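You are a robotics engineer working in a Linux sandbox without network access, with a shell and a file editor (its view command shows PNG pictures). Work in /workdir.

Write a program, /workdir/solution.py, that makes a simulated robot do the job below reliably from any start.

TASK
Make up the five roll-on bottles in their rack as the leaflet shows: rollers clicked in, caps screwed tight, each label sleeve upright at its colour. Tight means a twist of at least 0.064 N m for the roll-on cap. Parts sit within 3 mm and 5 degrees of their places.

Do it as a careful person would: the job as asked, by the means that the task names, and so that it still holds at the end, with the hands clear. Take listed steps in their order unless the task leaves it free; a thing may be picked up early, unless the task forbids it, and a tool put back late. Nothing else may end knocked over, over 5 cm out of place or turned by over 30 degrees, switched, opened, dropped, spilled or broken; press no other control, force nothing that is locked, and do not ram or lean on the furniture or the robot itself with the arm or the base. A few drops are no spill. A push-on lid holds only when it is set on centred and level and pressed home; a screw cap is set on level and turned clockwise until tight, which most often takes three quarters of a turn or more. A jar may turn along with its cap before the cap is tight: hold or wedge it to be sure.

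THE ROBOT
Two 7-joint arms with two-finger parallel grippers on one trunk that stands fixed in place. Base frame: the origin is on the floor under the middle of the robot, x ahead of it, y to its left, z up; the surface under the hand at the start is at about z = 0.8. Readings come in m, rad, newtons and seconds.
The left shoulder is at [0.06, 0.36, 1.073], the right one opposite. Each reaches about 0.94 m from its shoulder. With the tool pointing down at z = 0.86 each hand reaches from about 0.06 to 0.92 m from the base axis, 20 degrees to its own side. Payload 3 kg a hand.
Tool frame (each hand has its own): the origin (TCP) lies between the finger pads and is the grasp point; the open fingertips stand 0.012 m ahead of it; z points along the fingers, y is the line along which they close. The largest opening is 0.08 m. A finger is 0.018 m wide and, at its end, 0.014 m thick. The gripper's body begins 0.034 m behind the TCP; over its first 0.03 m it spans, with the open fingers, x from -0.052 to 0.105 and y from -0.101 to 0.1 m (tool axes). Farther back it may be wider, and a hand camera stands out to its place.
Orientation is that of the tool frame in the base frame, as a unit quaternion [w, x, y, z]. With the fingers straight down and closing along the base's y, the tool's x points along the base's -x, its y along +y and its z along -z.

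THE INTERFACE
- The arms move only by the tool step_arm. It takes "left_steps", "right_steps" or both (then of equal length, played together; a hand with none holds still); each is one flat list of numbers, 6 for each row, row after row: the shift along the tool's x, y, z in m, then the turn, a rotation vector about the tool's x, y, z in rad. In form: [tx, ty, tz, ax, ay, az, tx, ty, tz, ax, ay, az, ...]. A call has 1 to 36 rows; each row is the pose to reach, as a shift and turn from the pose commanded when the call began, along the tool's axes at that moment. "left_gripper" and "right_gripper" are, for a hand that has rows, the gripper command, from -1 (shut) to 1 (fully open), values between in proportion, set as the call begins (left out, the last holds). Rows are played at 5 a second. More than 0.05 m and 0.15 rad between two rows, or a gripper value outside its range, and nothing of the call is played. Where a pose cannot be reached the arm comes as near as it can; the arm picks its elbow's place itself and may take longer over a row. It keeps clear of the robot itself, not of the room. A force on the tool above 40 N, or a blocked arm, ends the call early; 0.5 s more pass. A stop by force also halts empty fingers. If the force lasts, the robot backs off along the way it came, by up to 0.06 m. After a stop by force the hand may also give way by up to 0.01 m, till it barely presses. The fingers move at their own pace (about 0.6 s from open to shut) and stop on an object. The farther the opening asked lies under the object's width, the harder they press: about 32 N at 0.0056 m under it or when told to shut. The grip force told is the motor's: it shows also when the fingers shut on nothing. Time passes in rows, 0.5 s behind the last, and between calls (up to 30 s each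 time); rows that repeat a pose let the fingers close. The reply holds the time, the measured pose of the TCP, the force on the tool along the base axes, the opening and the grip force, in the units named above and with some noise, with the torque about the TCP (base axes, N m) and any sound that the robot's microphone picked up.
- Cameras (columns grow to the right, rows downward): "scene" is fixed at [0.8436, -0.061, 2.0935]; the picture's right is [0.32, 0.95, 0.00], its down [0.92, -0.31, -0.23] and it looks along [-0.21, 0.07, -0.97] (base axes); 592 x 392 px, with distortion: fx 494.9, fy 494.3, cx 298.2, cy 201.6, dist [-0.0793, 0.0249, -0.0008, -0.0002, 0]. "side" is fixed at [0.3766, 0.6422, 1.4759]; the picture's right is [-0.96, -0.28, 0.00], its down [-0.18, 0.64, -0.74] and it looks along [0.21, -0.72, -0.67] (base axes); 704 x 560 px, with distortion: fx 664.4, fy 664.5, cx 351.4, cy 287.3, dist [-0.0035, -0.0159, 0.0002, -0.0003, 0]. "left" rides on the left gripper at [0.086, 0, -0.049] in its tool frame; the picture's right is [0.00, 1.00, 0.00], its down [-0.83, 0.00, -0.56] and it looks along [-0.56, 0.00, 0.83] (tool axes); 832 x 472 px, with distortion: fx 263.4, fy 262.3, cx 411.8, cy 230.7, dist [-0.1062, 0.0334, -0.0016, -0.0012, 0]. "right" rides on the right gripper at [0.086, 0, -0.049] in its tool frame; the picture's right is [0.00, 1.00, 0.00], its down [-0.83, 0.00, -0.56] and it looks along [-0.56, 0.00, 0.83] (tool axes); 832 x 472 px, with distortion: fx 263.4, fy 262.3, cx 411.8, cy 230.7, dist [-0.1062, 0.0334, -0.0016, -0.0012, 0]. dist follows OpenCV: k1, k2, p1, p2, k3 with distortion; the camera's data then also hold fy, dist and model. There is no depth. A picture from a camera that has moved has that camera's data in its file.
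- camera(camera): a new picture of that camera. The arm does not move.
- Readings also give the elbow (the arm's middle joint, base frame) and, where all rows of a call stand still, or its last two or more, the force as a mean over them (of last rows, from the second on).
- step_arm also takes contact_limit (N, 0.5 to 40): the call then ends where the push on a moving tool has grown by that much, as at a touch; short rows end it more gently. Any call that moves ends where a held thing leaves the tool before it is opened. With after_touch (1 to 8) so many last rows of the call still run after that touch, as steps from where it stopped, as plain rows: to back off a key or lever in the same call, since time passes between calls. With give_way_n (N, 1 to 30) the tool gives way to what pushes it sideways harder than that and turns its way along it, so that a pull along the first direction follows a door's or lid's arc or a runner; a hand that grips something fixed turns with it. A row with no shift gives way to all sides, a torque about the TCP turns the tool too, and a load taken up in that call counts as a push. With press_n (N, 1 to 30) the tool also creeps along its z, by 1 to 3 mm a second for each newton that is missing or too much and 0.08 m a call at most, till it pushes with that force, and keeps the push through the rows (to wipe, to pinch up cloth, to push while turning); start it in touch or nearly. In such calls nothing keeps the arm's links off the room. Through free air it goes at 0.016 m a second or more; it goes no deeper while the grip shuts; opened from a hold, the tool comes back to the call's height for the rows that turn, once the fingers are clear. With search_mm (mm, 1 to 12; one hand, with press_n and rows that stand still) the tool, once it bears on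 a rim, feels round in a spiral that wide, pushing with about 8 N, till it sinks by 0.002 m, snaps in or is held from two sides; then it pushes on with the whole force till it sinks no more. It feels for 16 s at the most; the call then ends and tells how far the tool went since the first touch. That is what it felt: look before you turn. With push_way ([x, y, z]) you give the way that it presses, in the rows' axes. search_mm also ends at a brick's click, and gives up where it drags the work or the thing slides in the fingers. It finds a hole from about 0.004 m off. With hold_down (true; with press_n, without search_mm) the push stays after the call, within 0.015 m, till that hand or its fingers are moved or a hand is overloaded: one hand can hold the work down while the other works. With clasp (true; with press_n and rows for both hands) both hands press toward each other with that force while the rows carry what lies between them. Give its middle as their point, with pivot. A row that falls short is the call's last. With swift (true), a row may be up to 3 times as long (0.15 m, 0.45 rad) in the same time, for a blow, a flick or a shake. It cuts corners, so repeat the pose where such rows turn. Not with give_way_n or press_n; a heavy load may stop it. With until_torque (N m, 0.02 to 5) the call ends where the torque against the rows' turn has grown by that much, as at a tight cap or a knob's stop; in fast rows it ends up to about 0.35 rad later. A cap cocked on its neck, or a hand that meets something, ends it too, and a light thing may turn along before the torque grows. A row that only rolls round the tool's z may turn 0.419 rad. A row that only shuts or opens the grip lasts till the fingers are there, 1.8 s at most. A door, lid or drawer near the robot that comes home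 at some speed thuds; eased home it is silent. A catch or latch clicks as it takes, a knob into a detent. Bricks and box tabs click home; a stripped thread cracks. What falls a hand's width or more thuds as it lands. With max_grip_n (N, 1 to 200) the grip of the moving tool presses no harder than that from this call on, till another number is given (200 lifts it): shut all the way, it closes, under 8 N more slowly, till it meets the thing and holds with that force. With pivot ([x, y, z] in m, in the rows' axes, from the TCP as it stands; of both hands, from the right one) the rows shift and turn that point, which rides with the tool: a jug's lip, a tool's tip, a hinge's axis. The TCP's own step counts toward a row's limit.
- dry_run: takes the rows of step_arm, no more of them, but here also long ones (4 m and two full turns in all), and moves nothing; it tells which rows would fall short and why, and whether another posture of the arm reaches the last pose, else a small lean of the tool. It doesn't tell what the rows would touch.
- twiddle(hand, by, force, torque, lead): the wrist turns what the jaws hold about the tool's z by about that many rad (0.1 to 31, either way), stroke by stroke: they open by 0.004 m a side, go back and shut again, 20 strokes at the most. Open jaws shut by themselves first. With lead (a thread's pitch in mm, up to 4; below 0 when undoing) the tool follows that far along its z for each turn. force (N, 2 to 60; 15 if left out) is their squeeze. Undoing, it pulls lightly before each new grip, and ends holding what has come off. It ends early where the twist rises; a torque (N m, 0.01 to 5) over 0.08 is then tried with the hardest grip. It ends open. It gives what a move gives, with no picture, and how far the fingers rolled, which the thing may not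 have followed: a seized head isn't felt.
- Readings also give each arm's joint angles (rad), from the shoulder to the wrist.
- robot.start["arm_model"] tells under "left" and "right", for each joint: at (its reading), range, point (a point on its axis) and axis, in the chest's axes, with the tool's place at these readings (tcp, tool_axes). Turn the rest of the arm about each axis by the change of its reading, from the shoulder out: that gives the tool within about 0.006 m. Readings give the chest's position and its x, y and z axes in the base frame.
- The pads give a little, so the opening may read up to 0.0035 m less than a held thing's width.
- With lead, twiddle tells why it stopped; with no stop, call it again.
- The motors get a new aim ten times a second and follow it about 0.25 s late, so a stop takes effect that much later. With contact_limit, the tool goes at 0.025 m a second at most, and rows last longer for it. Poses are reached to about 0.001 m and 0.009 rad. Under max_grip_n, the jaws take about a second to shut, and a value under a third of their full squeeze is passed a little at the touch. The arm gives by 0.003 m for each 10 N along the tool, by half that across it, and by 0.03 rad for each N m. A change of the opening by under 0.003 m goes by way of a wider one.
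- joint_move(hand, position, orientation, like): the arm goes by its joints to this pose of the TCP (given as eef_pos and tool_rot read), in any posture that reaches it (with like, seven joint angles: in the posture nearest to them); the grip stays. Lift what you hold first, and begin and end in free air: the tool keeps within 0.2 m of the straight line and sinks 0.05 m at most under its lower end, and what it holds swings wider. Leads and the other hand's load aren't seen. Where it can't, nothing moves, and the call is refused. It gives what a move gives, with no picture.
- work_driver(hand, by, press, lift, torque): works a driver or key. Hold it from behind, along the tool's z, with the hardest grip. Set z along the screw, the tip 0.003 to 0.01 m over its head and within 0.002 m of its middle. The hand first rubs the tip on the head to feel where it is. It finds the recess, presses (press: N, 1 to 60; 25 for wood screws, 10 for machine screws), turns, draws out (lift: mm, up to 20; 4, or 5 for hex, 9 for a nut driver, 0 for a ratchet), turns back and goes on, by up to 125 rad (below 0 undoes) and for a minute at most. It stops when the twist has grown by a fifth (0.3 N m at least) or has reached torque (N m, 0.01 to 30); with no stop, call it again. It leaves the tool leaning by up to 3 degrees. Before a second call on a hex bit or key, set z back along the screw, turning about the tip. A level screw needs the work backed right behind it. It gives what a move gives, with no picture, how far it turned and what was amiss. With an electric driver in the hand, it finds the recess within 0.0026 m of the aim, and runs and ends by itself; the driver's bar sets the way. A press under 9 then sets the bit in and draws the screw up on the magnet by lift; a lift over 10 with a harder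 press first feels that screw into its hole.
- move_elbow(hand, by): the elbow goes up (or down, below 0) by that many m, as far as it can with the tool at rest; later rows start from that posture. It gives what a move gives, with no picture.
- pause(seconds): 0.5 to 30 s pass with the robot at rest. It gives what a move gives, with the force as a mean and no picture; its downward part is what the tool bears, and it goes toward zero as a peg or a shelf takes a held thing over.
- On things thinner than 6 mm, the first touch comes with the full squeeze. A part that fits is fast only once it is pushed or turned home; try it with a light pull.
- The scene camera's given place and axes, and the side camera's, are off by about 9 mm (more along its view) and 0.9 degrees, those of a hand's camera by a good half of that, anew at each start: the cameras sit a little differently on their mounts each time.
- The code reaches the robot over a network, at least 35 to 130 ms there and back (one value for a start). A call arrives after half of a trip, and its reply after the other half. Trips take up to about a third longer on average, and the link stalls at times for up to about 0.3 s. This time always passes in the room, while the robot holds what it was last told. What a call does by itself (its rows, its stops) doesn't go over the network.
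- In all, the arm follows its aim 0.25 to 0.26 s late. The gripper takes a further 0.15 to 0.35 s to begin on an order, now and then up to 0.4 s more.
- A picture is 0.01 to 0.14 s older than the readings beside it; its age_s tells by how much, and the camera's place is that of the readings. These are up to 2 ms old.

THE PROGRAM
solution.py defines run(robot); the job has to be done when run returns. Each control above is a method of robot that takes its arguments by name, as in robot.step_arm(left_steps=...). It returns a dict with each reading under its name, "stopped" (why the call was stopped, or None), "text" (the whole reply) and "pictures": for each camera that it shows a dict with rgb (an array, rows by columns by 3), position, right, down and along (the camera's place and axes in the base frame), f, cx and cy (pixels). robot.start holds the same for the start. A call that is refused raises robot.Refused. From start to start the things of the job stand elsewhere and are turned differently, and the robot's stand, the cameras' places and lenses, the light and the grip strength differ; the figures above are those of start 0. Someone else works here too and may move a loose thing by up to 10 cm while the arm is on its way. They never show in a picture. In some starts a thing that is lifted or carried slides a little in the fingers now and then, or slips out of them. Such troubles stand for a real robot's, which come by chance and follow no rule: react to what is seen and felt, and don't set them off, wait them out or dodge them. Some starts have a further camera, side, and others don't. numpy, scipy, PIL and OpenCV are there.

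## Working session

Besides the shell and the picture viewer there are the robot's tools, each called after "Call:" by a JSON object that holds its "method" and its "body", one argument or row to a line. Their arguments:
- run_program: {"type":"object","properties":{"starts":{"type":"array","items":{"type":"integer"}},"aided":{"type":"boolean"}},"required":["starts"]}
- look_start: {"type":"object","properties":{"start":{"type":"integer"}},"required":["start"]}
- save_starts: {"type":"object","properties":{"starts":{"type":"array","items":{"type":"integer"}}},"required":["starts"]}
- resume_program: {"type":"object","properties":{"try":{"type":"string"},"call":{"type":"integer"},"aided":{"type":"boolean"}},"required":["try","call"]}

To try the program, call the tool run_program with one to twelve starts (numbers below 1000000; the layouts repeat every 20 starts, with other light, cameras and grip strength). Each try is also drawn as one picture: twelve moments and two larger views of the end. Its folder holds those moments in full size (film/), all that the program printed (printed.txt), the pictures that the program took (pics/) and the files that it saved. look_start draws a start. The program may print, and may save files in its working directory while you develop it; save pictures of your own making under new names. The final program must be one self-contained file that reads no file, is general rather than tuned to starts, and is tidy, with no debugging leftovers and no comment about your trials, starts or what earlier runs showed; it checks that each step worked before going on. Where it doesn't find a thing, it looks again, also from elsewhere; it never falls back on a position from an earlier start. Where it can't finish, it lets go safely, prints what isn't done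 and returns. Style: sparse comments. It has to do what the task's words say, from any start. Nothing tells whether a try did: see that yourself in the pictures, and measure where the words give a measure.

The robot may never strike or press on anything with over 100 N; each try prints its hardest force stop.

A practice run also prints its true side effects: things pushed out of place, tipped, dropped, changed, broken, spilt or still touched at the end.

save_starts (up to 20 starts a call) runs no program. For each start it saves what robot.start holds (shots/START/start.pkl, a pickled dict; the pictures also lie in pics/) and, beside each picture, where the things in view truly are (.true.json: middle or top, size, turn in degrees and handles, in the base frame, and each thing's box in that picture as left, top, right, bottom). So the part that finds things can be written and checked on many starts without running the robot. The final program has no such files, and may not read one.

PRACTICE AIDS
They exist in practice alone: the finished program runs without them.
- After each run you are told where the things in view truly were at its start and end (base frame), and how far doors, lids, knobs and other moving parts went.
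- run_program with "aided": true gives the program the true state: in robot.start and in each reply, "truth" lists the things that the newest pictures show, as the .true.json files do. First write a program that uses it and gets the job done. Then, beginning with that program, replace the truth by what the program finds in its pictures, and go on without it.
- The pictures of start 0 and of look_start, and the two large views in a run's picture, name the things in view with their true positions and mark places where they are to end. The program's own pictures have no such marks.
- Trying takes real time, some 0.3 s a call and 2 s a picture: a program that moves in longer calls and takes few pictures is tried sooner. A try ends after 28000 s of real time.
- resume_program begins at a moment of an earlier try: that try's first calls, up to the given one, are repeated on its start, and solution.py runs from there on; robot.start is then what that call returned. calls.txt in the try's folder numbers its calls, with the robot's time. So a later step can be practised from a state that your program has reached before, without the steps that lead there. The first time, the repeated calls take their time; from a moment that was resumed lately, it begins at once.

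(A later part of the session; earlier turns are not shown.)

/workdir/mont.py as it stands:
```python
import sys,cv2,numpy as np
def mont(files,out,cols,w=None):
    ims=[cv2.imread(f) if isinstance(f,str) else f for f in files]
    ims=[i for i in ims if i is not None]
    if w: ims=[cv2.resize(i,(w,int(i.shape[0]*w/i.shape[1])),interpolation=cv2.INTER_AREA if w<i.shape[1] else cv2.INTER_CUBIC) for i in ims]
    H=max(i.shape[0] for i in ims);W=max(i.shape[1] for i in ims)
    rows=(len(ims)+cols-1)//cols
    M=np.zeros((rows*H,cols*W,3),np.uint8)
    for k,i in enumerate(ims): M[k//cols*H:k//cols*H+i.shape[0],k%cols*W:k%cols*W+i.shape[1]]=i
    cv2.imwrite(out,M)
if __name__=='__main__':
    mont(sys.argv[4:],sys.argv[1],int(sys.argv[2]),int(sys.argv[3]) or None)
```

View /workdir/tmp/a.png

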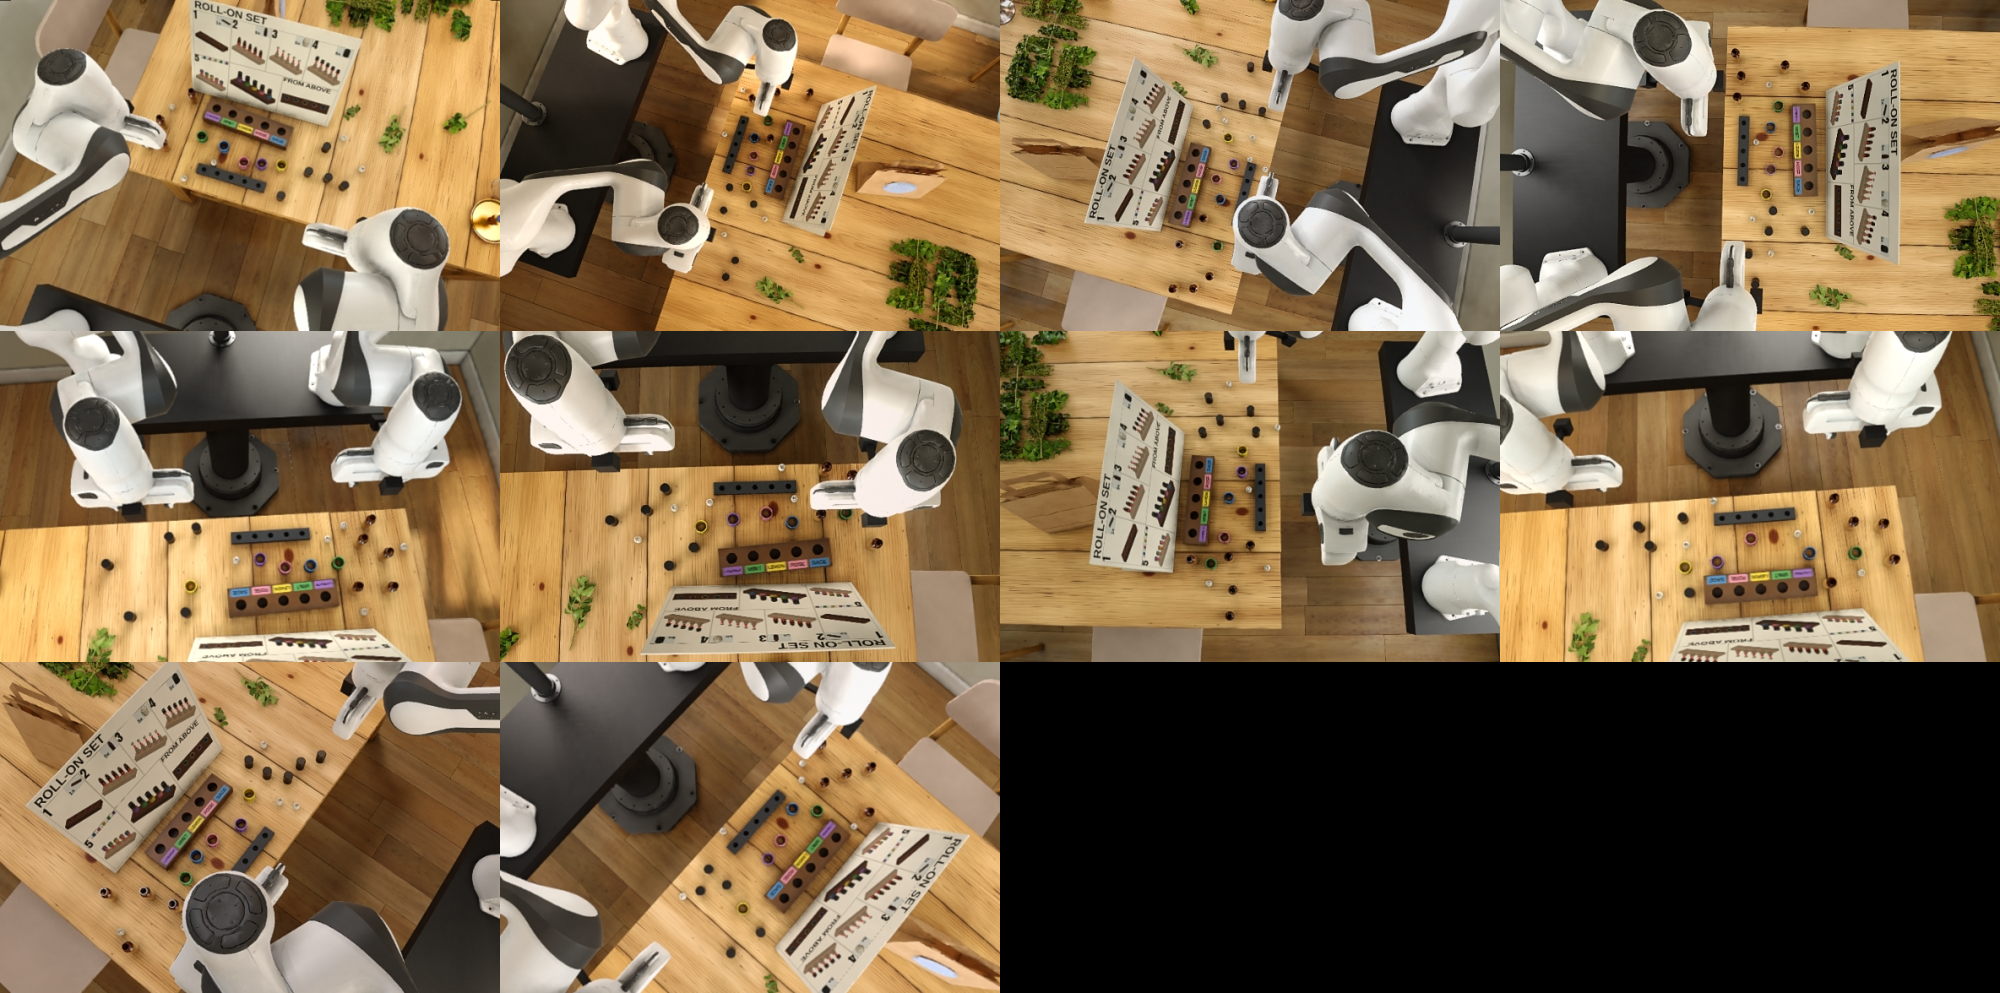

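Call:
{"method": "look_start", "body": {
  "start": 15
}}

```text
time: 0.0
left_eef_pos: [0.6428, 0.1877, 1.0531]
left_tool_rot: [0.0, 0.0, 1.0, 0.0]
left_contact_force: [-0.5, -0.6, -0.1]
left_torque: [0.0, 0.04, -0.01]
left_finger_gap: 0.0801
left_gripper_force: 0.1
left_joint angles: [0.199, 0.194, 0.094, 1.864, -0.021, 1.084, 0.302]
left_elbow: [0.1964, 0.3215, 1.3652]
right_eef_pos: [0.5536, -0.232, 1.1248]
right_tool_rot: [0.0, 0.0, 1.0, 0.0]
right_contact_force: [0.0, 0.6, 0.3]
right_torque: [0.0, -0.01, -0.01]
right_finger_gap: 0.0799
right_gripper_force: 0.1
right_joint angles: [0.157, -0.15, 0.091, 2.1, 0.014, 1.19, 0.243]
right_elbow: [0.0942, -0.3473, 1.4012]
chest position: [0.0001, 0.0, 1.073]
chest axes: [[1.0, 0.0, 0.0], [0.0, 1.0, 0.0], [0.0, 0.0, 1.0]]
pictures: runs/002_start15/pics/000_scene.png, runs/002_start15/pics/000_right.png, runs/002_start15/pics/000_left.png, runs/002_start15/pics/000_side.png
```

View /workdir/runs/002_start15/pics/000_side.png

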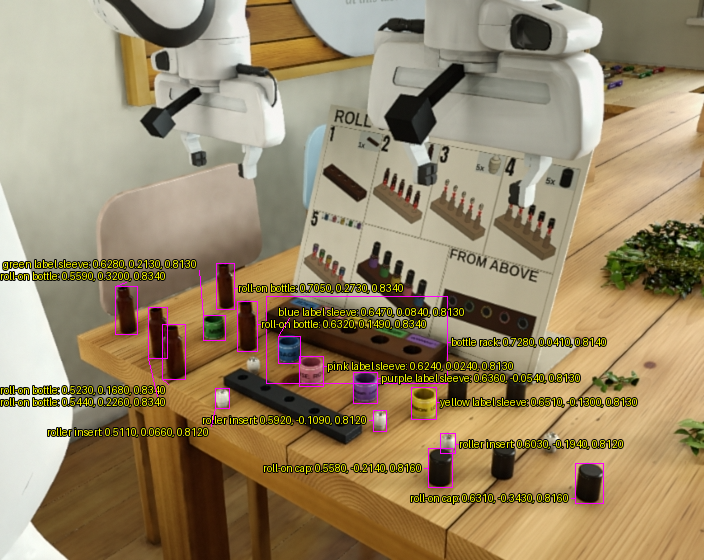

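```bash
cd /workdir; python3 mont.py tmp/a.png 3 660 $(for i in 1 2 3 4 5 6; do echo shots/$i/pics/000_side.png; done)
```

```text
(no output)
```

View /workdir/tmp/a.png

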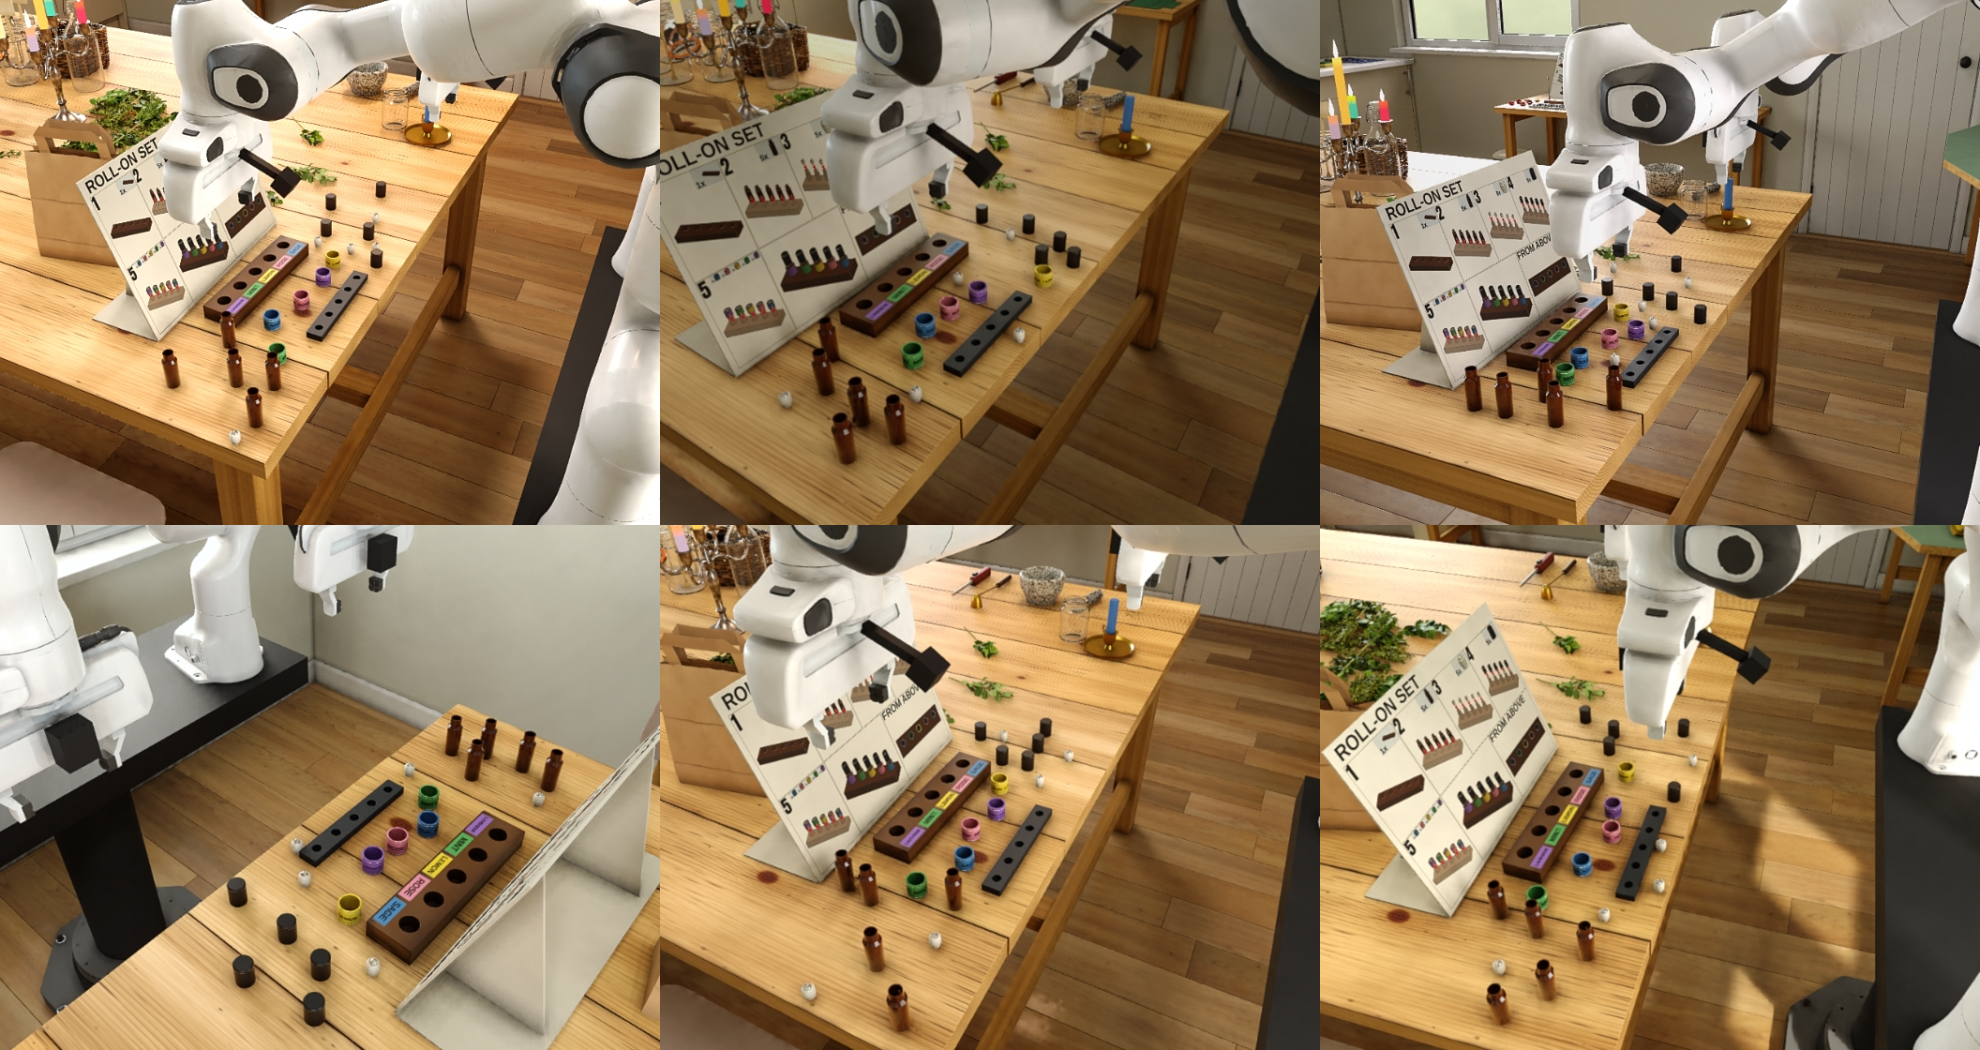

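```bash
cd /workdir; cat > base.py <<'E'
import time, pickle
import numpy as np
from scipy.spatial.transform import Rotation as Rot

DOWN = np.diag([-1.0, 1.0, -1.0])
def tool(yaw=0.0, pitch=0.0, roll=0.0):
    return Rot.from_euler('ZYX', [yaw, -pitch, roll]).as_matrix() @ DOWN

class R:
    def __init__(s, robot):
        s.r = robot; s.last = dict(robot.start); s.log = []
    def upd(s, d):
        s.last.update({k: v for k, v in d.items()}); return d
    def pose(s, h):
        q = s.last[h + '_tool_rot']
        return np.array(s.last[h + '_eef_pos']), Rot.from_quat([q[1], q[2], q[3], q[0]]).as_matrix()
    def move(s, h, p=None, M=None, grip=None, v=0.04, w=0.13, hold=0, **kw):
        p0, M0 = s.pose(h)
        p = p0 if p is None else np.array(p, float); M = M0 if M is None else M
        d = M0.T @ (p - p0); a = Rot.from_matrix(M0.T @ M).as_rotvec()
        n = int(max(1, np.ceil(np.linalg.norm(d) / v), np.ceil(np.linalg.norm(a) / w)))
        rows = [np.r_[d, a] * min(1, (i + 1) / n) for i in range(n + hold)]
        args = {h + '_steps': [float(x) for x in np.ravel(rows)]}
        if grip is not None: args[h + '_gripper'] = float(np.clip(grip / 0.04 - 1, -1, 1))
        return s.upd(s.r.step_arm(**args, **kw))
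    def pic(s, h):
        d = s.upd(s.r.camera(camera=h))
        s.log.append((h, d['pictures'][h], s.pose(h) if h in ('left', 'right') else None, d.get('truth')))
        return d
    def save(s, name='log.pkl'):
        pickle.dump(s.log, open(name, 'wb'))
E
cat base.py > solution.py; cat >> solution.py <<'E'

def run(robot):
    r = R(robot)
    print([m for m in dir(robot) if not m.startswith('_')])
    print(robot.start.get('truth'))
    t=time.time()
    d = r.move('right', [0.45, -0.45, 1.1]); print(d['text'], d.keys(), list(d['pictures']), time.time()-t)
    for y in (0.12, 0.0, -0.1):
        for z in (1.04, 0.96):
            d = r.move('left', [0.74, y, z], tool(0, 0.6)); print(d['stopped'], d['left_eef_pos'], d['time'])
            d = r.pic('left')
    print(d['text'], d.get('truth'))
    r.move('left', [0.65, 0, 1.0], tool(0, 0))
    for p, yaw in (([0.71, 0, 0.92], 0), ([0.618, -0.014, 0.88], 0), ([0.618, -0.014, 0.85], 0),([0.614, -0.076, 0.85], 0),([0.618, -0.152, 0.85], 0),([0.545, -0.134, 0.86], 0),([0.521, 0.013, 0.86], 0), ([0.521, 0.013, 0.83], 0),([0.521, 0.013, 0.93], 0),([0.606, 0.111, 0.92], 0),([0.606, 0.111, 0.89], 0)):
        d = r.move('left', p, tool(yaw)); print(p, d['stopped'], d['left_eef_pos'], d['left_tool_rot'], d['time'])
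        d = r.pic('left'); print('    ', d['left_eef_pos'], d['left_tool_rot'], d['time'])
    r.move('left', [0.6, 0.1, 1.0])
    print(time.time()-t)
    r.save()
E
```

```text
(no output)
```

Call:
{"method": "run_program", "body": {
  "starts": [0],
  "aided": true
}}

```text
start 0: the program crashed; ended at 15 s after 16 calls; force stops 0; side effects: none; picture: runs/003_start0/film.png
truly, at the start (base frame, m): bottle rack middle [0.71, 0.001, 0.814], turned -95.0 degrees; roll-on bottle middle [0.606, 0.111, 0.834], turned 7.0 degrees; purple label sleeve middle [0.614, -0.076, 0.813], turned -91.0 degrees; roll-on bottle middle [0.572, 0.317, 0.834], turned -3.0 degrees; green label sleeve middle [0.546, 0.143, 0.813], turned 60.0 degrees; roll-on bottle middle [0.697, 0.177, 0.834], turned -48.0 degrees; yellow label sleeve middle [0.618, -0.152, 0.813], turned -88.0 degrees; roll-on bottle middle [0.626, 0.267, 0.834], turned -54.0 degrees; pink label sleeve middle [0.618, -0.014, 0.813], turned -83.0 degrees; roll-on bottle middle [0.694, 0.32, 0.834], turned 174.0 degrees; blue label sleeve middle [0.625, 0.058, 0.813], turned -81.0 degrees; roller insert middle [0.521, 0.013, 0.812], turned -92.0 degrees; roll-on cap middle [0.545, -0.134, 0.816], turned -62.0 degrees; roller insert middle [0.671, 0.233, 0.812], turned -124.0 degrees; roll-on cap middle [0.514, -0.233, 0.816], turned 37.0 degrees; roller insert middle [0.652, 0.174, 0.812], turned -43.0 degrees
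truly, at the end (base frame, m): bottle rack middle [0.71, 0.001, 0.814], turned -95.0 degrees; roll-on bottle middle [0.606, 0.111, 0.834], turned 7.0 degrees; purple label sleeve middle [0.614, -0.076, 0.813], turned -91.0 degrees; roll-on bottle middle [0.572, 0.317, 0.834], turned -3.0 degrees; green label sleeve middle [0.546, 0.143, 0.813], turned 60.0 degrees; roll-on bottle middle [0.697, 0.177, 0.834], turned -48.0 degrees; yellow label sleeve middle [0.618, -0.152, 0.813], turned -88.0 degrees; roll-on bottle middle [0.626, 0.267, 0.834], turned -54.0 degrees; pink label sleeve middle [0.618, -0.014, 0.813], turned -83.0 degrees; roll-on bottle middle [0.694, 0.32, 0.834], turned 174.0 degrees; blue label sleeve middle [0.625, 0.058, 0.813], turned -81.0 degrees; roller insert middle [0.521, 0.013, 0.812], turned -92.0 degrees; roll-on cap middle [0.545, -0.134, 0.816], turned -62.0 degrees; roller insert middle [0.671, 0.233, 0.812], turned -124.0 degrees; roll-on cap middle [0.514, -0.233, 0.816], turned 37.0 degrees; roller insert middle [0.652, 0.174, 0.812], turned -43.0 degrees
, 0.029, 0.026], 'yaw': -91.0, 'tilt': 0, 'foot_top_z': [0.8, 0.826]}, {'name': 'roll-on bottle', 'centre': [0.572, 0.317, 0.834], 'size': [0.024, 0.024, 0.068], 'yaw': -3.0, 'tilt': 0, 'foot_top_z': [0.8, 0.868]}, {'name': 'green label sleeve', 'centre': [0.546, 0.143, 0.813], 'size': [0.029, 0.029, 0.026], 'yaw': 60.0, 'tilt': 0, 'foot_top_z': [0.8, 0.826]}, {'name': 'roll-on bottle', 'centre': [0.697, 0.177, 0.834], 'size': [0.024, 0.024, 0.068], 'yaw': -48.0, 'tilt': 0, 'foot_top_z': [0.8, 0.868]}, {'name': 'yellow label sleeve', 'centre': [0.618, -0.152, 0.813], 'size': [0.029, 0.029, 0.026], 'yaw': -88.0, 'tilt': 0, 'foot_top_z': [0.8, 0.826]}, {'name': 'roll-on bottle', 'centre':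 [0.626, 0.267, 0.834], 'size': [0.024, 0.024, 0.068], 'yaw': -54.0, 'tilt': 0, 'foot_top_z': [0.8, 0.868]}, {'name': 'pink label sleeve', 'centre': [0.618, -0.014, 0.813], 'size': [0.029, 0.029, 0.026], 'yaw': -83.0, 'tilt': 0, 'foot_top_z': [0.8, 0.826]}, {'name': 'roll-on bottle', 'centre': [0.694, 0.32, 0.834], 'size': [0.024, 0.024, 0.068], 'yaw': 174.0, 'tilt': 0, 'foot_top_z': [0.8, 0.868]}, {'name': 'blue label sleeve', 'centre': [0.625, 0.058, 0.813], 'size': [0.029, 0.029, 0.026], 'yaw': -81.0, 'tilt': 0, 'foot_top_z': [0.8, 0.826]}, {'name': 'roller insert', 'centre': [0.521, 0.013, 0.812], 'size': [0.016, 0.016, 0.024], 'yaw': -92.0, 'tilt': 0, 'foot_top_z': [0.8, 0.824]}, {'name': 'roll-on cap', 'centre': [0.545, -0.134, 0.816], 'size': [0.024, 0.024, 0.032], 'yaw': -62.0, 'tilt': 0, 'foot_top_z': [0.8, 0.832]}, {'name': 'roller insert', 'centre': [0.671, 0.233, 0.812], 'size': [0.016, 0.016, 0.024], 'yaw': -124.0, 'tilt': 0, 'foot_top_z': [0.8, 0.824]}, {'name': 'roll-on cap', 'centre': [0.514, -0.233, 0.816], 'size': [0.024, 0.024, 0.032], 'yaw': 37.0, 'tilt': 0, 'foot_top_z': [0.8, 0.832]}, {'name': 'roller insert', 'centre': [0.652, 0.174, 0.812], 'size': [0.016, 0.016, 0.024], 'yaw': -43.0, 'tilt': 0, 'foot_top_z': [0.8, 0.824]}]
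[0.71, 0, 0.92] None [0.7098, 0.0011, 0.9191] [-0.004, 0.001, 1.0, -0.001] 14.4
Traceback (most recent call last):
  File "solution.py", line 47, in run
    d = r.pic('left'); print('    ', d['left_eef_pos'], d['left_tool_rot'], d['time'])
                                     ~^^^^^^^^^^^^^^^^
KeyError: 'left_eef_pos'
```

```bash
cd /workdir; ls runs/003_start0 runs/003_start0/*/ | head -70; cut -c1-400 runs/003_start0/printed.txt | head -60; cat runs/003_start0/calls.txt | cut -c1-200
```

```text
runs/003_start0:
calls.txt
film
film.png
pics
printed.txt
solution.py

runs/003_start0/film/:
00_0s.png
01_0s.png
02_7s.png
03_7s.png
04_7s.png
05_7s.png
06_13s.png
07_13s.png
08_13s.png
09_13s.png
10_15s.png
11_15s.png

runs/003_start0/pics/:
000_left.json
000_left.png
000_right.json
000_right.png
000_scene.json
000_scene.png
000_side.json
000_side.png
003_left.json
003_left.png
005_left.json
005_left.png
008_left.json
008_left.png
010_left.json
010_left.png
012_left.json
012_left.png
014_left.json
014_left.png
018_left.json
018_left.png
['Refused', 'start']
[{'name': 'bottle rack', 'centre': [0.71, 0.001, 0.814], 'size': [0.26, 0.066, 0.028], 'yaw': -95.0, 'tilt': 0, 'foot_top_z': [0.8, 0.828]}, {'name': 'roll-on bottle', 'centre': [0.606, 0.111, 0.834], 'size': [0.024, 0.024, 0.068], 'yaw': 7.0, 'tilt': 0, 'foot_top_z': [0.8, 0.868]}, {'name': 'purple label sleeve', 'centre': [0.614, -0.076, 0.813], 'size': [0.029, 0.029, 0.026], 'yaw': -91.0, 'tilt
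time: 1.6
left_eef_pos: [0.6063, 0.1343, 1.1168]
left_tool_rot: [0.0, 0.0, 1.0, 0.0]
left_contact_force: [0.3, 0.1, 0.1]
left_torque: [-0.02, -0.01, -0.02]
left_finger_gap: 0.08
left_gripper_force: 0.0
left_joint angles: [0.314, 0.101, 0.082, 1.822, -0.009, 1.218, 0.398]
left_elbow: [0.1645, 0.3183, 1.3793]
right_eef_pos: [0.4497, -0.4502, 1.1003]
right_tool_rot: [0.0, -0.001, 1.0, 0.002]
right_contact_force: [-0.3, 0.5, 0.0]
right_torque: [-0.02, -0.01, 0.0]
right_finger_gap: 0.0801
right_gripper_force: 0.0
right_joint angles: [-0.052, -0.482, -0.159, 2.475, -0.077, 1.145, -0.164]
right_elbow: [-0.012, -0.3691, 1.3913]
right joints allow a turn about the tool's z of: [3.316, -4.363]
chest position: [0.0001, 0.0002, 1.073]
chest axes: [[1.0, -0.0001, 0.0], [0.0001, 1.0, -0.0001], [0.0, 0.0001, 1.0]] dict_keys(['stopped', 'text', 'time', 'left_eef_pos', 'left_tool_rot', 'left_contact_force', 'left_torque', 'left_finger_gap', 'left_gripper_force', 'left_joint angles', 'left_elbow', 'right_eef_pos', 'right_tool_rot', 'right_contact_force', 'right_torque', 'right_finger_gap', 'right_gripper_force', 'right_joint angles',
None [0.7393, 0.1193, 1.0405] 3.2
None [0.741, 0.1202, 0.9599] 4.5
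None [0.7397, 0.001, 1.038] 6.8
None [0.7398, -0.0018, 0.9614] 8.6
None [0.7403, -0.1, 1.0397] 10.3
None [0.7389, -0.1005, 0.9607] 11.4
taken [{'name': 'bottle rack', 'centre': [0.71, 0.001, 0.814], 'size': [0.26, 0.066, 0.028], 'yaw': -95.0, 'tilt': 0, 'foot_top_z': [0.8, 0.828]}, {'name': 'roll-on bottle', 'centre': [0.606, 0.111, 0.834], 'size': [0.024, 0.024, 0.068], 'yaw': 7.0, 'tilt': 0, 'foot_top_z': [0.8, 0.868]}, {'name': 'purple label sleeve', 'centre': [0.614, -0.076, 0.813], 'size': [0.029, 0.029, 0.026], 'yaw': -91.0,
[0.71, 0, 0.92] None [0.7098, 0.0011, 0.9191] [-0.004, 0.001, 1.0, -0.001] 14.4
Traceback (most recent call last):
  File "solution.py", line 47, in run
    d = r.pic('left'); print('    ', d['left_eef_pos'], d['left_tool_rot'], d['time'])
                                     ~^^^^^^^^^^^^^^^^
KeyError: 'left_eef_pos'
1 1.6 s step_arm
2 3.2 s step_arm
3 3.3 s camera
4 4.5 s step_arm
5 4.6 s camera
6 6.8 s step_arm
7 6.9 s camera
8 8.6 s step_arm
9 8.7 s camera
10 10.3 s step_arm
11 10.4 s camera
12 11.4 s step_arm
13 11.5 s camera
14 13.1 s step_arm
15 14.4 s step_arm
16 14.6 s camera
```

```bash
cd /workdir; grep -o "dict_keys.*" runs/003_start0/printed.txt | cut -c380-; python3 - <<'E'
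import cv2,numpy as np
from mont import mont
ims=[cv2.imread(f'runs/003_start0/pics/{n}_left.png')[::-1,::-1] for n in ('003','005','008','010','012','014')]
mont(ims,'tmp/a.png',2,1000)
E
```

```text
's z of", 'chest position', 'chest axes', 'truth', 'pictures']) [] 1.2076666355133057
```

View /workdir/tmp/a.png

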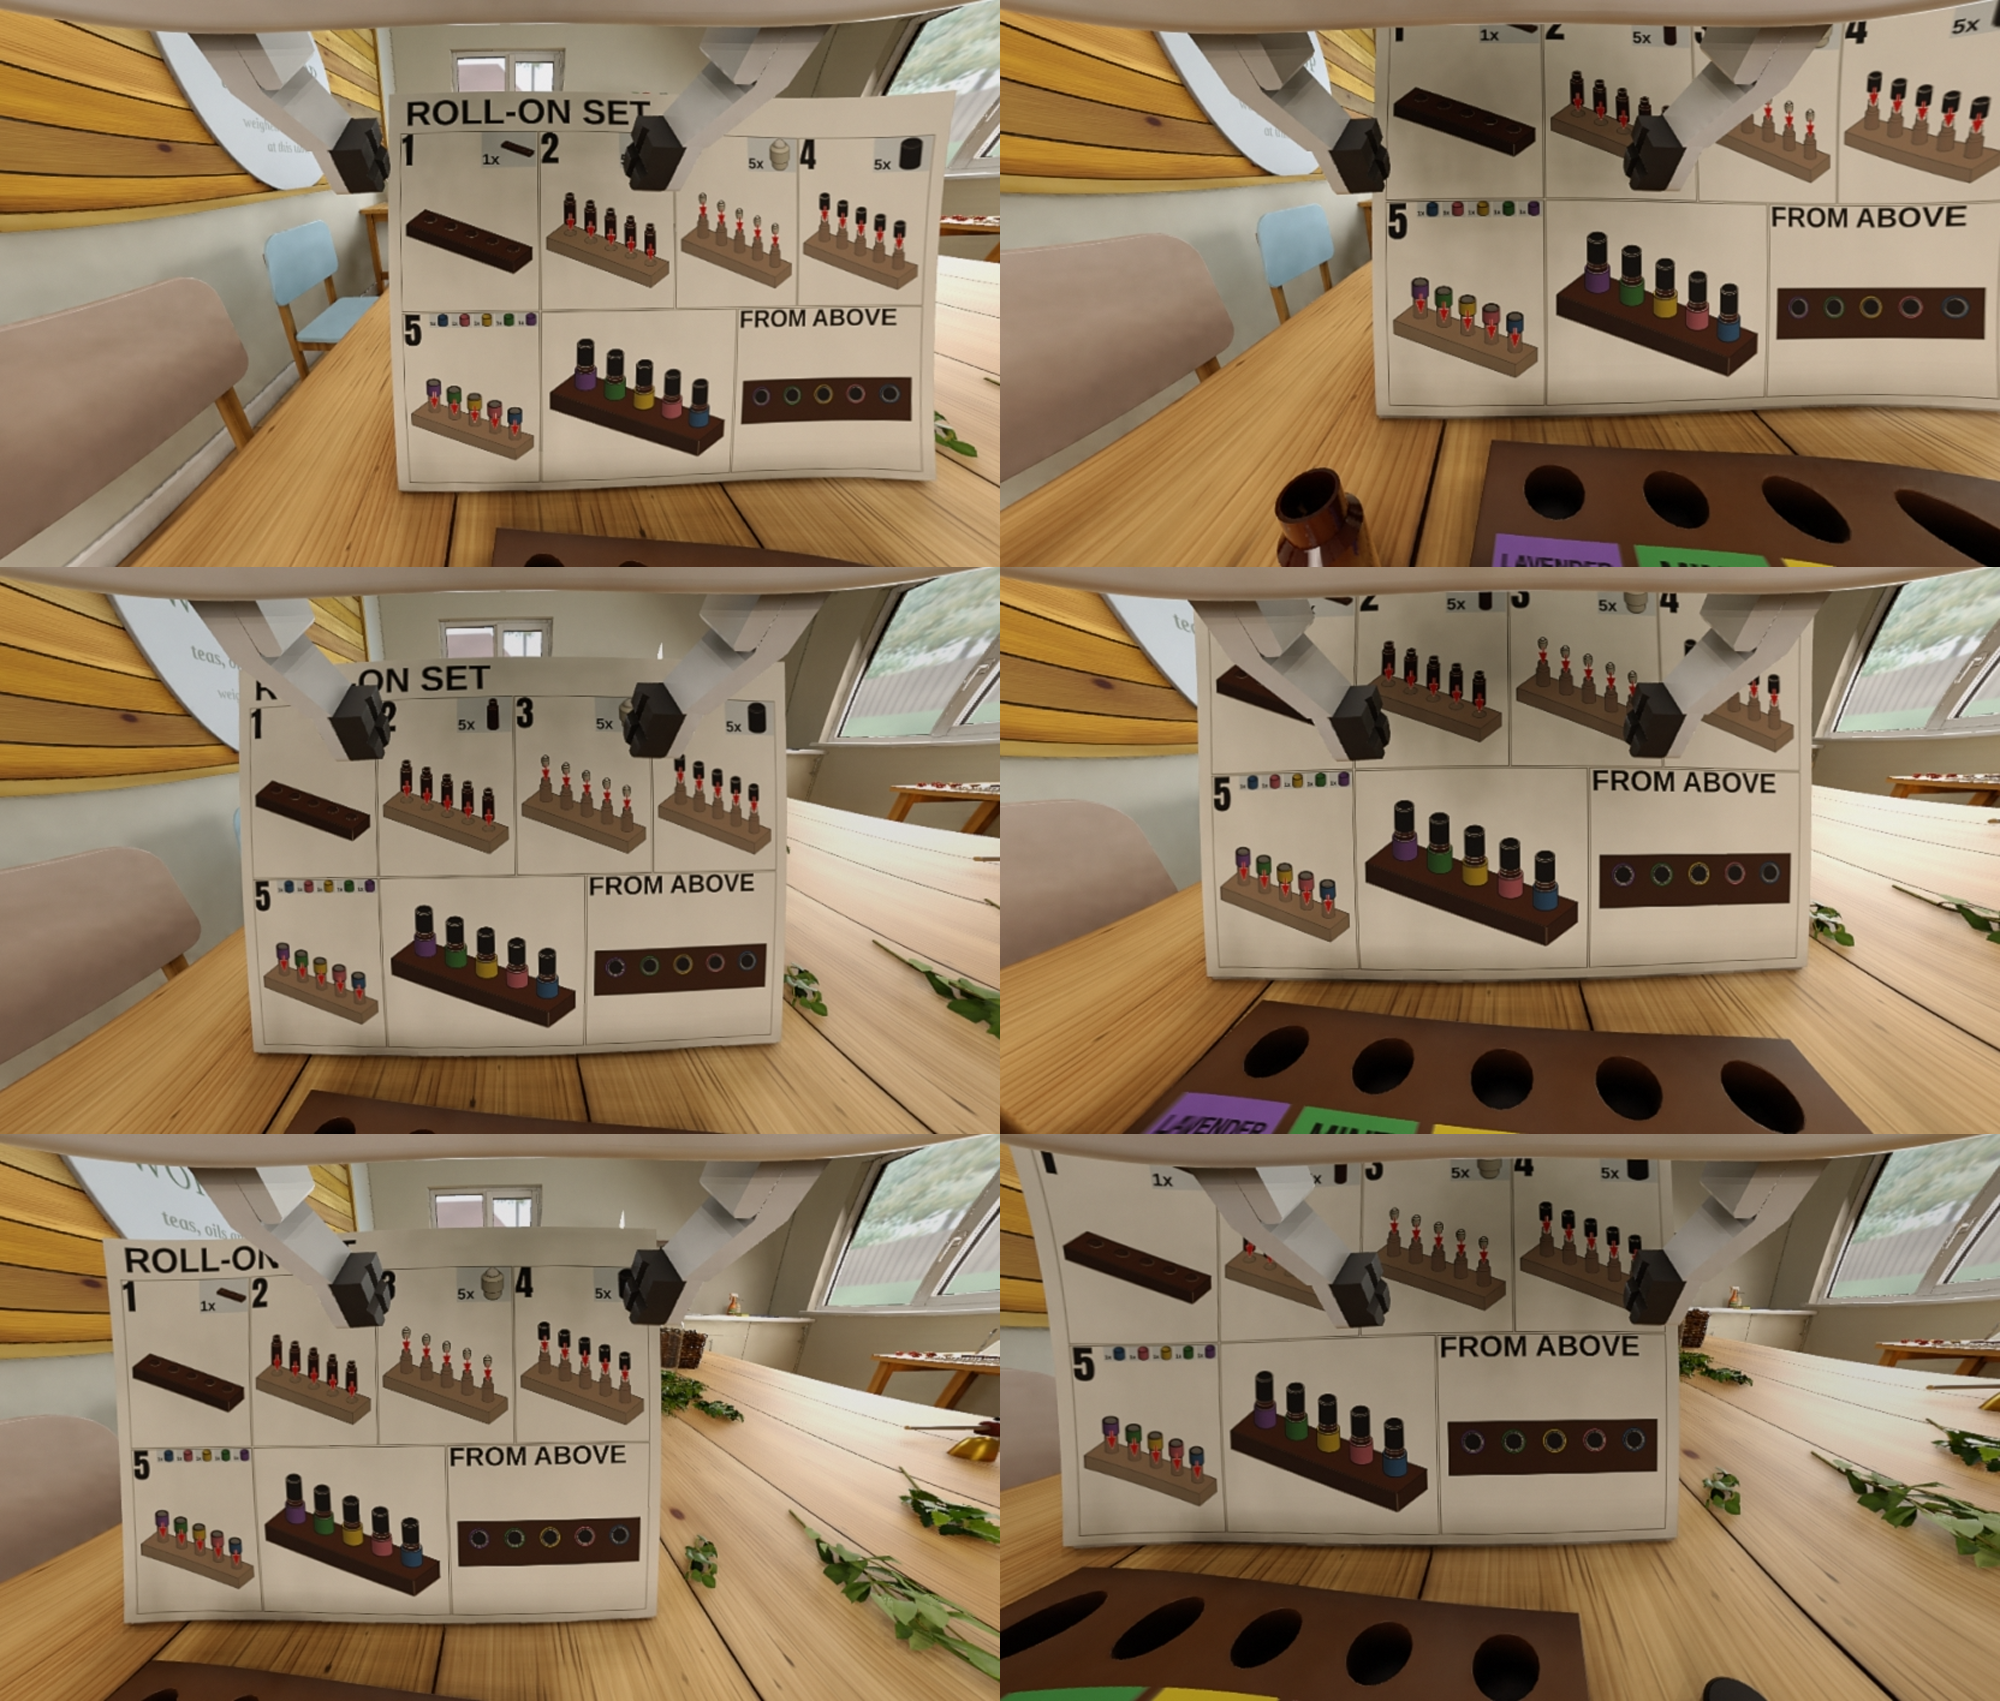

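```bash
cd /workdir; cat base.py > solution.py; cat >> solution.py <<'E'

def run(robot):
    r = R(robot)
    t=time.time()
    d = r.move('right', [0.45, -0.45, 1.1])
    def shot(h,p,yaw=0,pitch=0,**k):
        d = r.move(h, p, tool(yaw,pitch),**k)
        c = r.pic(h)['pictures'][h]
        P,M=r.pose(h)
        print(len(r.log)-1,p, d['stopped'], d[h+'_eef_pos'], d[h+'_tool_rot'], d['time'], np.round(M.T@(c['position']-P),4), d.get(h+" joints allow a turn about the tool's z of"))
    for p, yaw in (([0.65, 0, 1.05], 0),([0.65, 0, 0.95], 0),([0.65, 0.1, 0.95], 1.2),([0.65, 0.1, 0.95], 2.4),([0.65, 0.1, 0.95], 0),([0.65, 0, 0.95], -1.2),([0.65, 0, 0.95], -2.4),([0.71, 0, 0.92], 0),([0.71, 0, 0.87], 0), ([0.618, -0.014, 0.88], 0), ([0.618, -0.014, 0.85], 0),([0.614, -0.076, 0.85], 0),([0.618, -0.152, 0.85], 0),([0.545, -0.134, 0.86], 0),([0.521, 0.013, 0.86], 0), ([0.521, 0.013, 0.83], 0),([0.521, 0.013, 0.93], 0),([0.606, 0.111, 0.92], 0),([0.606, 0.111, 0.89], 0),([0.626, 0.267, 0.89], 0),([0.626, 0.267, 0.95], 0)):
        shot('left',p,yaw)
    shot('left',[0.626, 0.267, 0.95],grip=0.0)
    shot('left',[0.626, 0.267, 0.95],grip=0.024)
    r.move('left', [0.5, 0.45, 1.1])
    for p, yaw in (([0.65, -0.1, 1.05], 0),([0.65, -0.1, 0.95], 0),([0.65, 0.0, 0.95], 1.2),([0.65, 0.0, 0.95], 2.4),([0.65, 0.0, 0.95], 0),([0.65, -0.1, 0.95], -1.2),([0.65, -0.1, 0.95], -2.4),([0.71, 0, 0.92], 0),([0.71, 0, 0.87], 0)):
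        shot('right',p,yaw)
    r.move('right', [0.6, -0.1, 1.0])
    print(time.time()-t)
    r.save()
E
```

```text
(no output)
```

Call:
{"method": "run_program", "body": {
  "starts": [0],
  "aided": true
}}

```text
start 0: the program ran to its end; ended at 72 s after 67 calls; force stops 0; side effects: none; picture: runs/004_start0/film.png
truly, at the start (base frame, m): bottle rack middle [0.71, 0.001, 0.814], turned -95.0 degrees; roll-on bottle middle [0.606, 0.111, 0.834], turned 7.0 degrees; purple label sleeve middle [0.614, -0.076, 0.813], turned -91.0 degrees; roll-on bottle middle [0.572, 0.317, 0.834], turned -3.0 degrees; green label sleeve middle [0.546, 0.143, 0.813], turned 60.0 degrees; roll-on bottle middle [0.697, 0.177, 0.834], turned -48.0 degrees; yellow label sleeve middle [0.618, -0.152, 0.813], turned -88.0 degrees; roll-on bottle middle [0.626, 0.267, 0.834], turned -54.0 degrees; pink label sleeve middle [0.618, -0.014, 0.813], turned -83.0 degrees; roll-on bottle middle [0.694, 0.32, 0.834], turned 174.0 degrees; blue label sleeve middle [0.625, 0.058, 0.813], turned -81.0 degrees; roller insert middle [0.521, 0.013, 0.812], turned -92.0 degrees; roll-on cap middle [0.545, -0.134, 0.816], turned -62.0 degrees; roller insert middle [0.671, 0.233, 0.812], turned -124.0 degrees; roll-on cap middle [0.514, -0.233, 0.816], turned 37.0 degrees; roller insert middle [0.652, 0.174, 0.812], turned -43.0 degrees
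truly, at the end (base frame, m): bottle rack middle [0.71, 0.001, 0.814], turned -95.0 degrees; roll-on bottle middle [0.606, 0.111, 0.834], turned 7.0 degrees; purple label sleeve middle [0.614, -0.076, 0.813], turned -91.0 degrees; roll-on bottle middle [0.572, 0.317, 0.834], turned -3.0 degrees; green label sleeve middle [0.546, 0.143, 0.813], turned 60.0 degrees; roll-on bottle middle [0.697, 0.177, 0.834], turned -48.0 degrees; yellow label sleeve middle [0.618, -0.152, 0.813], turned -88.0 degrees; roll-on bottle middle [0.626, 0.267, 0.834], turned -54.0 degrees; pink label sleeve middle [0.618, -0.014, 0.813], turned -83.0 degrees; roll-on bottle middle [0.694, 0.32, 0.834], turned 174.0 degrees; blue label sleeve middle [0.625, 0.058, 0.813], turned -81.0 degrees; roller insert middle [0.521, 0.013, 0.812], turned -92.0 degrees; roll-on cap middle [0.545, -0.134, 0.816], turned -62.0 degrees; roller insert middle [0.671, 0.233, 0.812], turned -124.0 degrees; roll-on cap middle [0.514, -0.233, 0.816], turned 37.0 degrees; roller insert middle [0.652, 0.174, 0.812], turned -43.0 degrees
85] None [0.618, -0.1525, 0.8496] [-0.001, 0.0, 1.0, 0.002] 30.0 [ 0.0865  0.0005 -0.0494] [3.84, -1.745]
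13 [0.545, -0.134, 0.86] None [0.5448, -0.1336, 0.8594] [0.004, 0.0, 1.0, -0.005] 31.1 [ 0.087   0.0003 -0.0494] [3.84, -1.745]
14 [0.521, 0.013, 0.86] None [0.5205, 0.0125, 0.8615] [-0.001, -0.001, 1.0, 0.0] 32.9 [ 0.0867  0.0004 -0.0493] [3.491, -2.094]
15 [0.521, 0.013, 0.83] None [0.5213, 0.0131, 0.8302] [-0.002, -0.001, 1.0, 0.002] 33.8 [ 0.0862  0.0005 -0.0492] [3.491, -2.094]
16 [0.521, 0.013, 0.93] None [0.5195, 0.0134, 0.9304] [0.002, 0.0, 1.0, 0.0] 35.1 [ 0.0866  0.0002 -0.0491] [4.014, -2.094]
17 [0.606, 0.111, 0.92] None [0.6078, 0.1104, 0.9181] [-0.002, 0.001, 1.0, 0.0] 36.6 [ 0.0866  0.0004 -0.0493] [3.84, -2.269]
18 [0.606, 0.111, 0.89] None [0.6058, 0.1118, 0.8909] [0.0, 0.0, 1.0, 0.001] 37.5 [ 0.0866  0.0003 -0.0492] [3.84, -2.269]
19 [0.626, 0.267, 0.89] None [0.6253, 0.2666, 0.8901] [0.0, 0.001, 1.0, -0.001] 39.0 [ 0.0862  0.0009 -0.049 ] [3.665, -2.618]
20 [0.626, 0.267, 0.95] None [0.6262, 0.2663, 0.95] [0.0, 0.0, 1.0, 0.001] 40.1 [ 0.0867  0.0006 -0.0493] [3.491, -2.618]
21 [0.626, 0.267, 0.95] None [0.6267, 0.2673, 0.9497] [0.0, 0.0, 1.0, 0.001] 41.5 [ 0.0867  0.0009 -0.0493] [3.491, -2.618]
22 [0.626, 0.267, 0.95] None [0.6253, 0.267, 0.9498] [0.0, 0.0, 1.0, 0.001] 42.9 [ 0.0864  0.0004 -0.0493] [3.491, -2.618]
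23 [0.65, -0.1, 1.05] None [0.6479, -0.0993, 1.0504] [-0.001, 0.0, 1.0, -0.002] 47.8 [ 0.0865  0.0002 -0.0486] [1.571, -4.538]
24 [0.65, -0.1, 0.95] None [0.6514, -0.0996, 0.9493] [0.0, 0.0, 1.0, 0.0] 49.1 [ 0.0864  0.     -0.0489] [1.745, -4.538]
25 [0.65, 0.0, 0.95] None [0.6502, 0.0, 0.9501] [0.001, -0.565, 0.825, 0.0] 51.8 [ 0.0859  0.0005 -0.049 ] [2.793, -3.491]
26 [0.65, 0.0, 0.95] None [0.6504, -0.0009, 0.9515] [0.0, 0.932, -0.363, -0.001] 54.5 [ 0.086   0.0002 -0.0489] [4.014, -2.269]
27 [0.65, 0.0, 0.95] None [0.6498, 0.0001, 0.949] [-0.001, 0.002, 1.0, 0.001] 59.0 [ 0.0862  0.0003 -0.0493] [1.571, -4.712]
28 [0.65, -0.1, 0.95] None [0.6504, -0.1002, 0.9502] [0.003, 0.564, 0.826, 0.001] 61.7 [ 0.086  -0.0007 -0.0492] [0.524, -5.76]
29 [0.65, -0.1, 0.95] None [0.6502, -0.0995, 0.9501] [-0.002, 0.904, 0.427, 0.0] 64.6 [ 0.0857 -0.0005 -0.0489] [0.0, -6.109]
30 [0.71, 0, 0.92] None [0.7105, -0.0012, 0.9198] [-0.003, 0.003, 1.0, -0.003] 68.9 [ 0.0865  0.0002 -0.0491] [1.92, -4.014]
31 [0.71, 0, 0.87] None [0.7105, 0.0, 0.8704] [0.003, 0.0, 1.0, 0.001] 70.0 [ 0.0868  0.0004 -0.0489] [1.92, -4.363]
127.02671074867249
```

```bash
cd /workdir; head -13 runs/004_start0/printed.txt; ls runs/004_start0; python3 - <<'E'
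import cv2,numpy as np,pickle
from mont import mont
L=pickle.load(open('runs/004_start0/log.pkl','rb'))
ims=[L[i][1]['rgb'][::-1,::-1,::-1] for i in (8,10,13,15,19,22)]
mont(ims,'tmp/a.png',2,1000)
E
```

```text
0 [0.65, 0, 1.05] None [0.6497, 0.0006, 1.0498] [-0.001, -0.001, 1.0, 0.002] 3.0 [ 0.0863 -0.     -0.0496] [4.538, -1.571]
1 [0.65, 0, 0.95] None [0.6501, -0.0007, 0.9503] [0.0, 0.0, 1.0, 0.0] 4.3 [ 0.0863  0.0005 -0.0491] [4.538, -1.571]
2 [0.65, 0.1, 0.95] None [0.6502, 0.0984, 0.9497] [0.001, -0.566, 0.825, -0.004] 7.0 [ 0.0853  0.0009 -0.049 ] [5.76, -0.524]
3 [0.65, 0.1, 0.95] None [0.65, 0.1001, 0.9503] [0.0, 0.921, -0.389, -0.001] 10.0 [ 0.085  -0.0004 -0.0493] [5.585, 0.0]
4 [0.65, 0.1, 0.95] None [0.6503, 0.1014, 0.9495] [-0.002, 0.002, 1.0, 0.0] 14.5 [ 0.0865 -0.     -0.0498] [3.84, -2.269]
5 [0.65, 0, 0.95] None [0.6503, -0.0005, 0.9502] [-0.001, 0.564, 0.826, 0.001] 17.2 [ 0.0866  0.0002 -0.0493] [2.443, -3.316]
6 [0.65, 0, 0.95] None [0.6499, -0.0002, 0.9497] [0.001, 0.932, 0.362, 0.0] 19.9 [ 0.0861 -0.0006 -0.0495] [1.222, -4.363]
7 [0.71, 0, 0.92] None [0.7109, 0.0005, 0.9204] [0.002, -0.001, 1.0, 0.001] 24.4 [ 0.0865  0.001  -0.0493] [3.665, -1.92]
8 [0.71, 0, 0.87] None [0.7093, -0.0007, 0.869] [-0.001, 0.001, 1.0, -0.002] 25.6 [ 0.0862  0.0007 -0.0491] [3.665, -1.92]
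9 [0.618, -0.014, 0.88] None [0.617, -0.0141, 0.8807] [-0.001, -0.003, 1.0, 0.0] 27.0 [ 0.086   0.0005 -0.0491] [3.665, -2.094]
10 [0.618, -0.014, 0.85] None [0.6177, -0.014, 0.8504] [0.001, 0.002, 1.0, 0.001] 27.9 [ 0.0861  0.0005 -0.0495] [3.665, -2.094]
11 [0.614, -0.076, 0.85] None [0.6157, -0.075, 0.8503] [-0.001, 0.001, 1.0, 0.001] 29.0 [ 0.0864  0.0003 -0.0491] [3.665, -1.92]
12 [0.618, -0.152, 0.85] None [0.618, -0.1525, 0.8496] [-0.001, 0.0, 1.0, 0.002] 30.0 [ 0.0865  0.0005 -0.0494] [3.84, -1.745]
calls.txt
film
film.png
log.pkl
pics
printed.txt
solution.py
```

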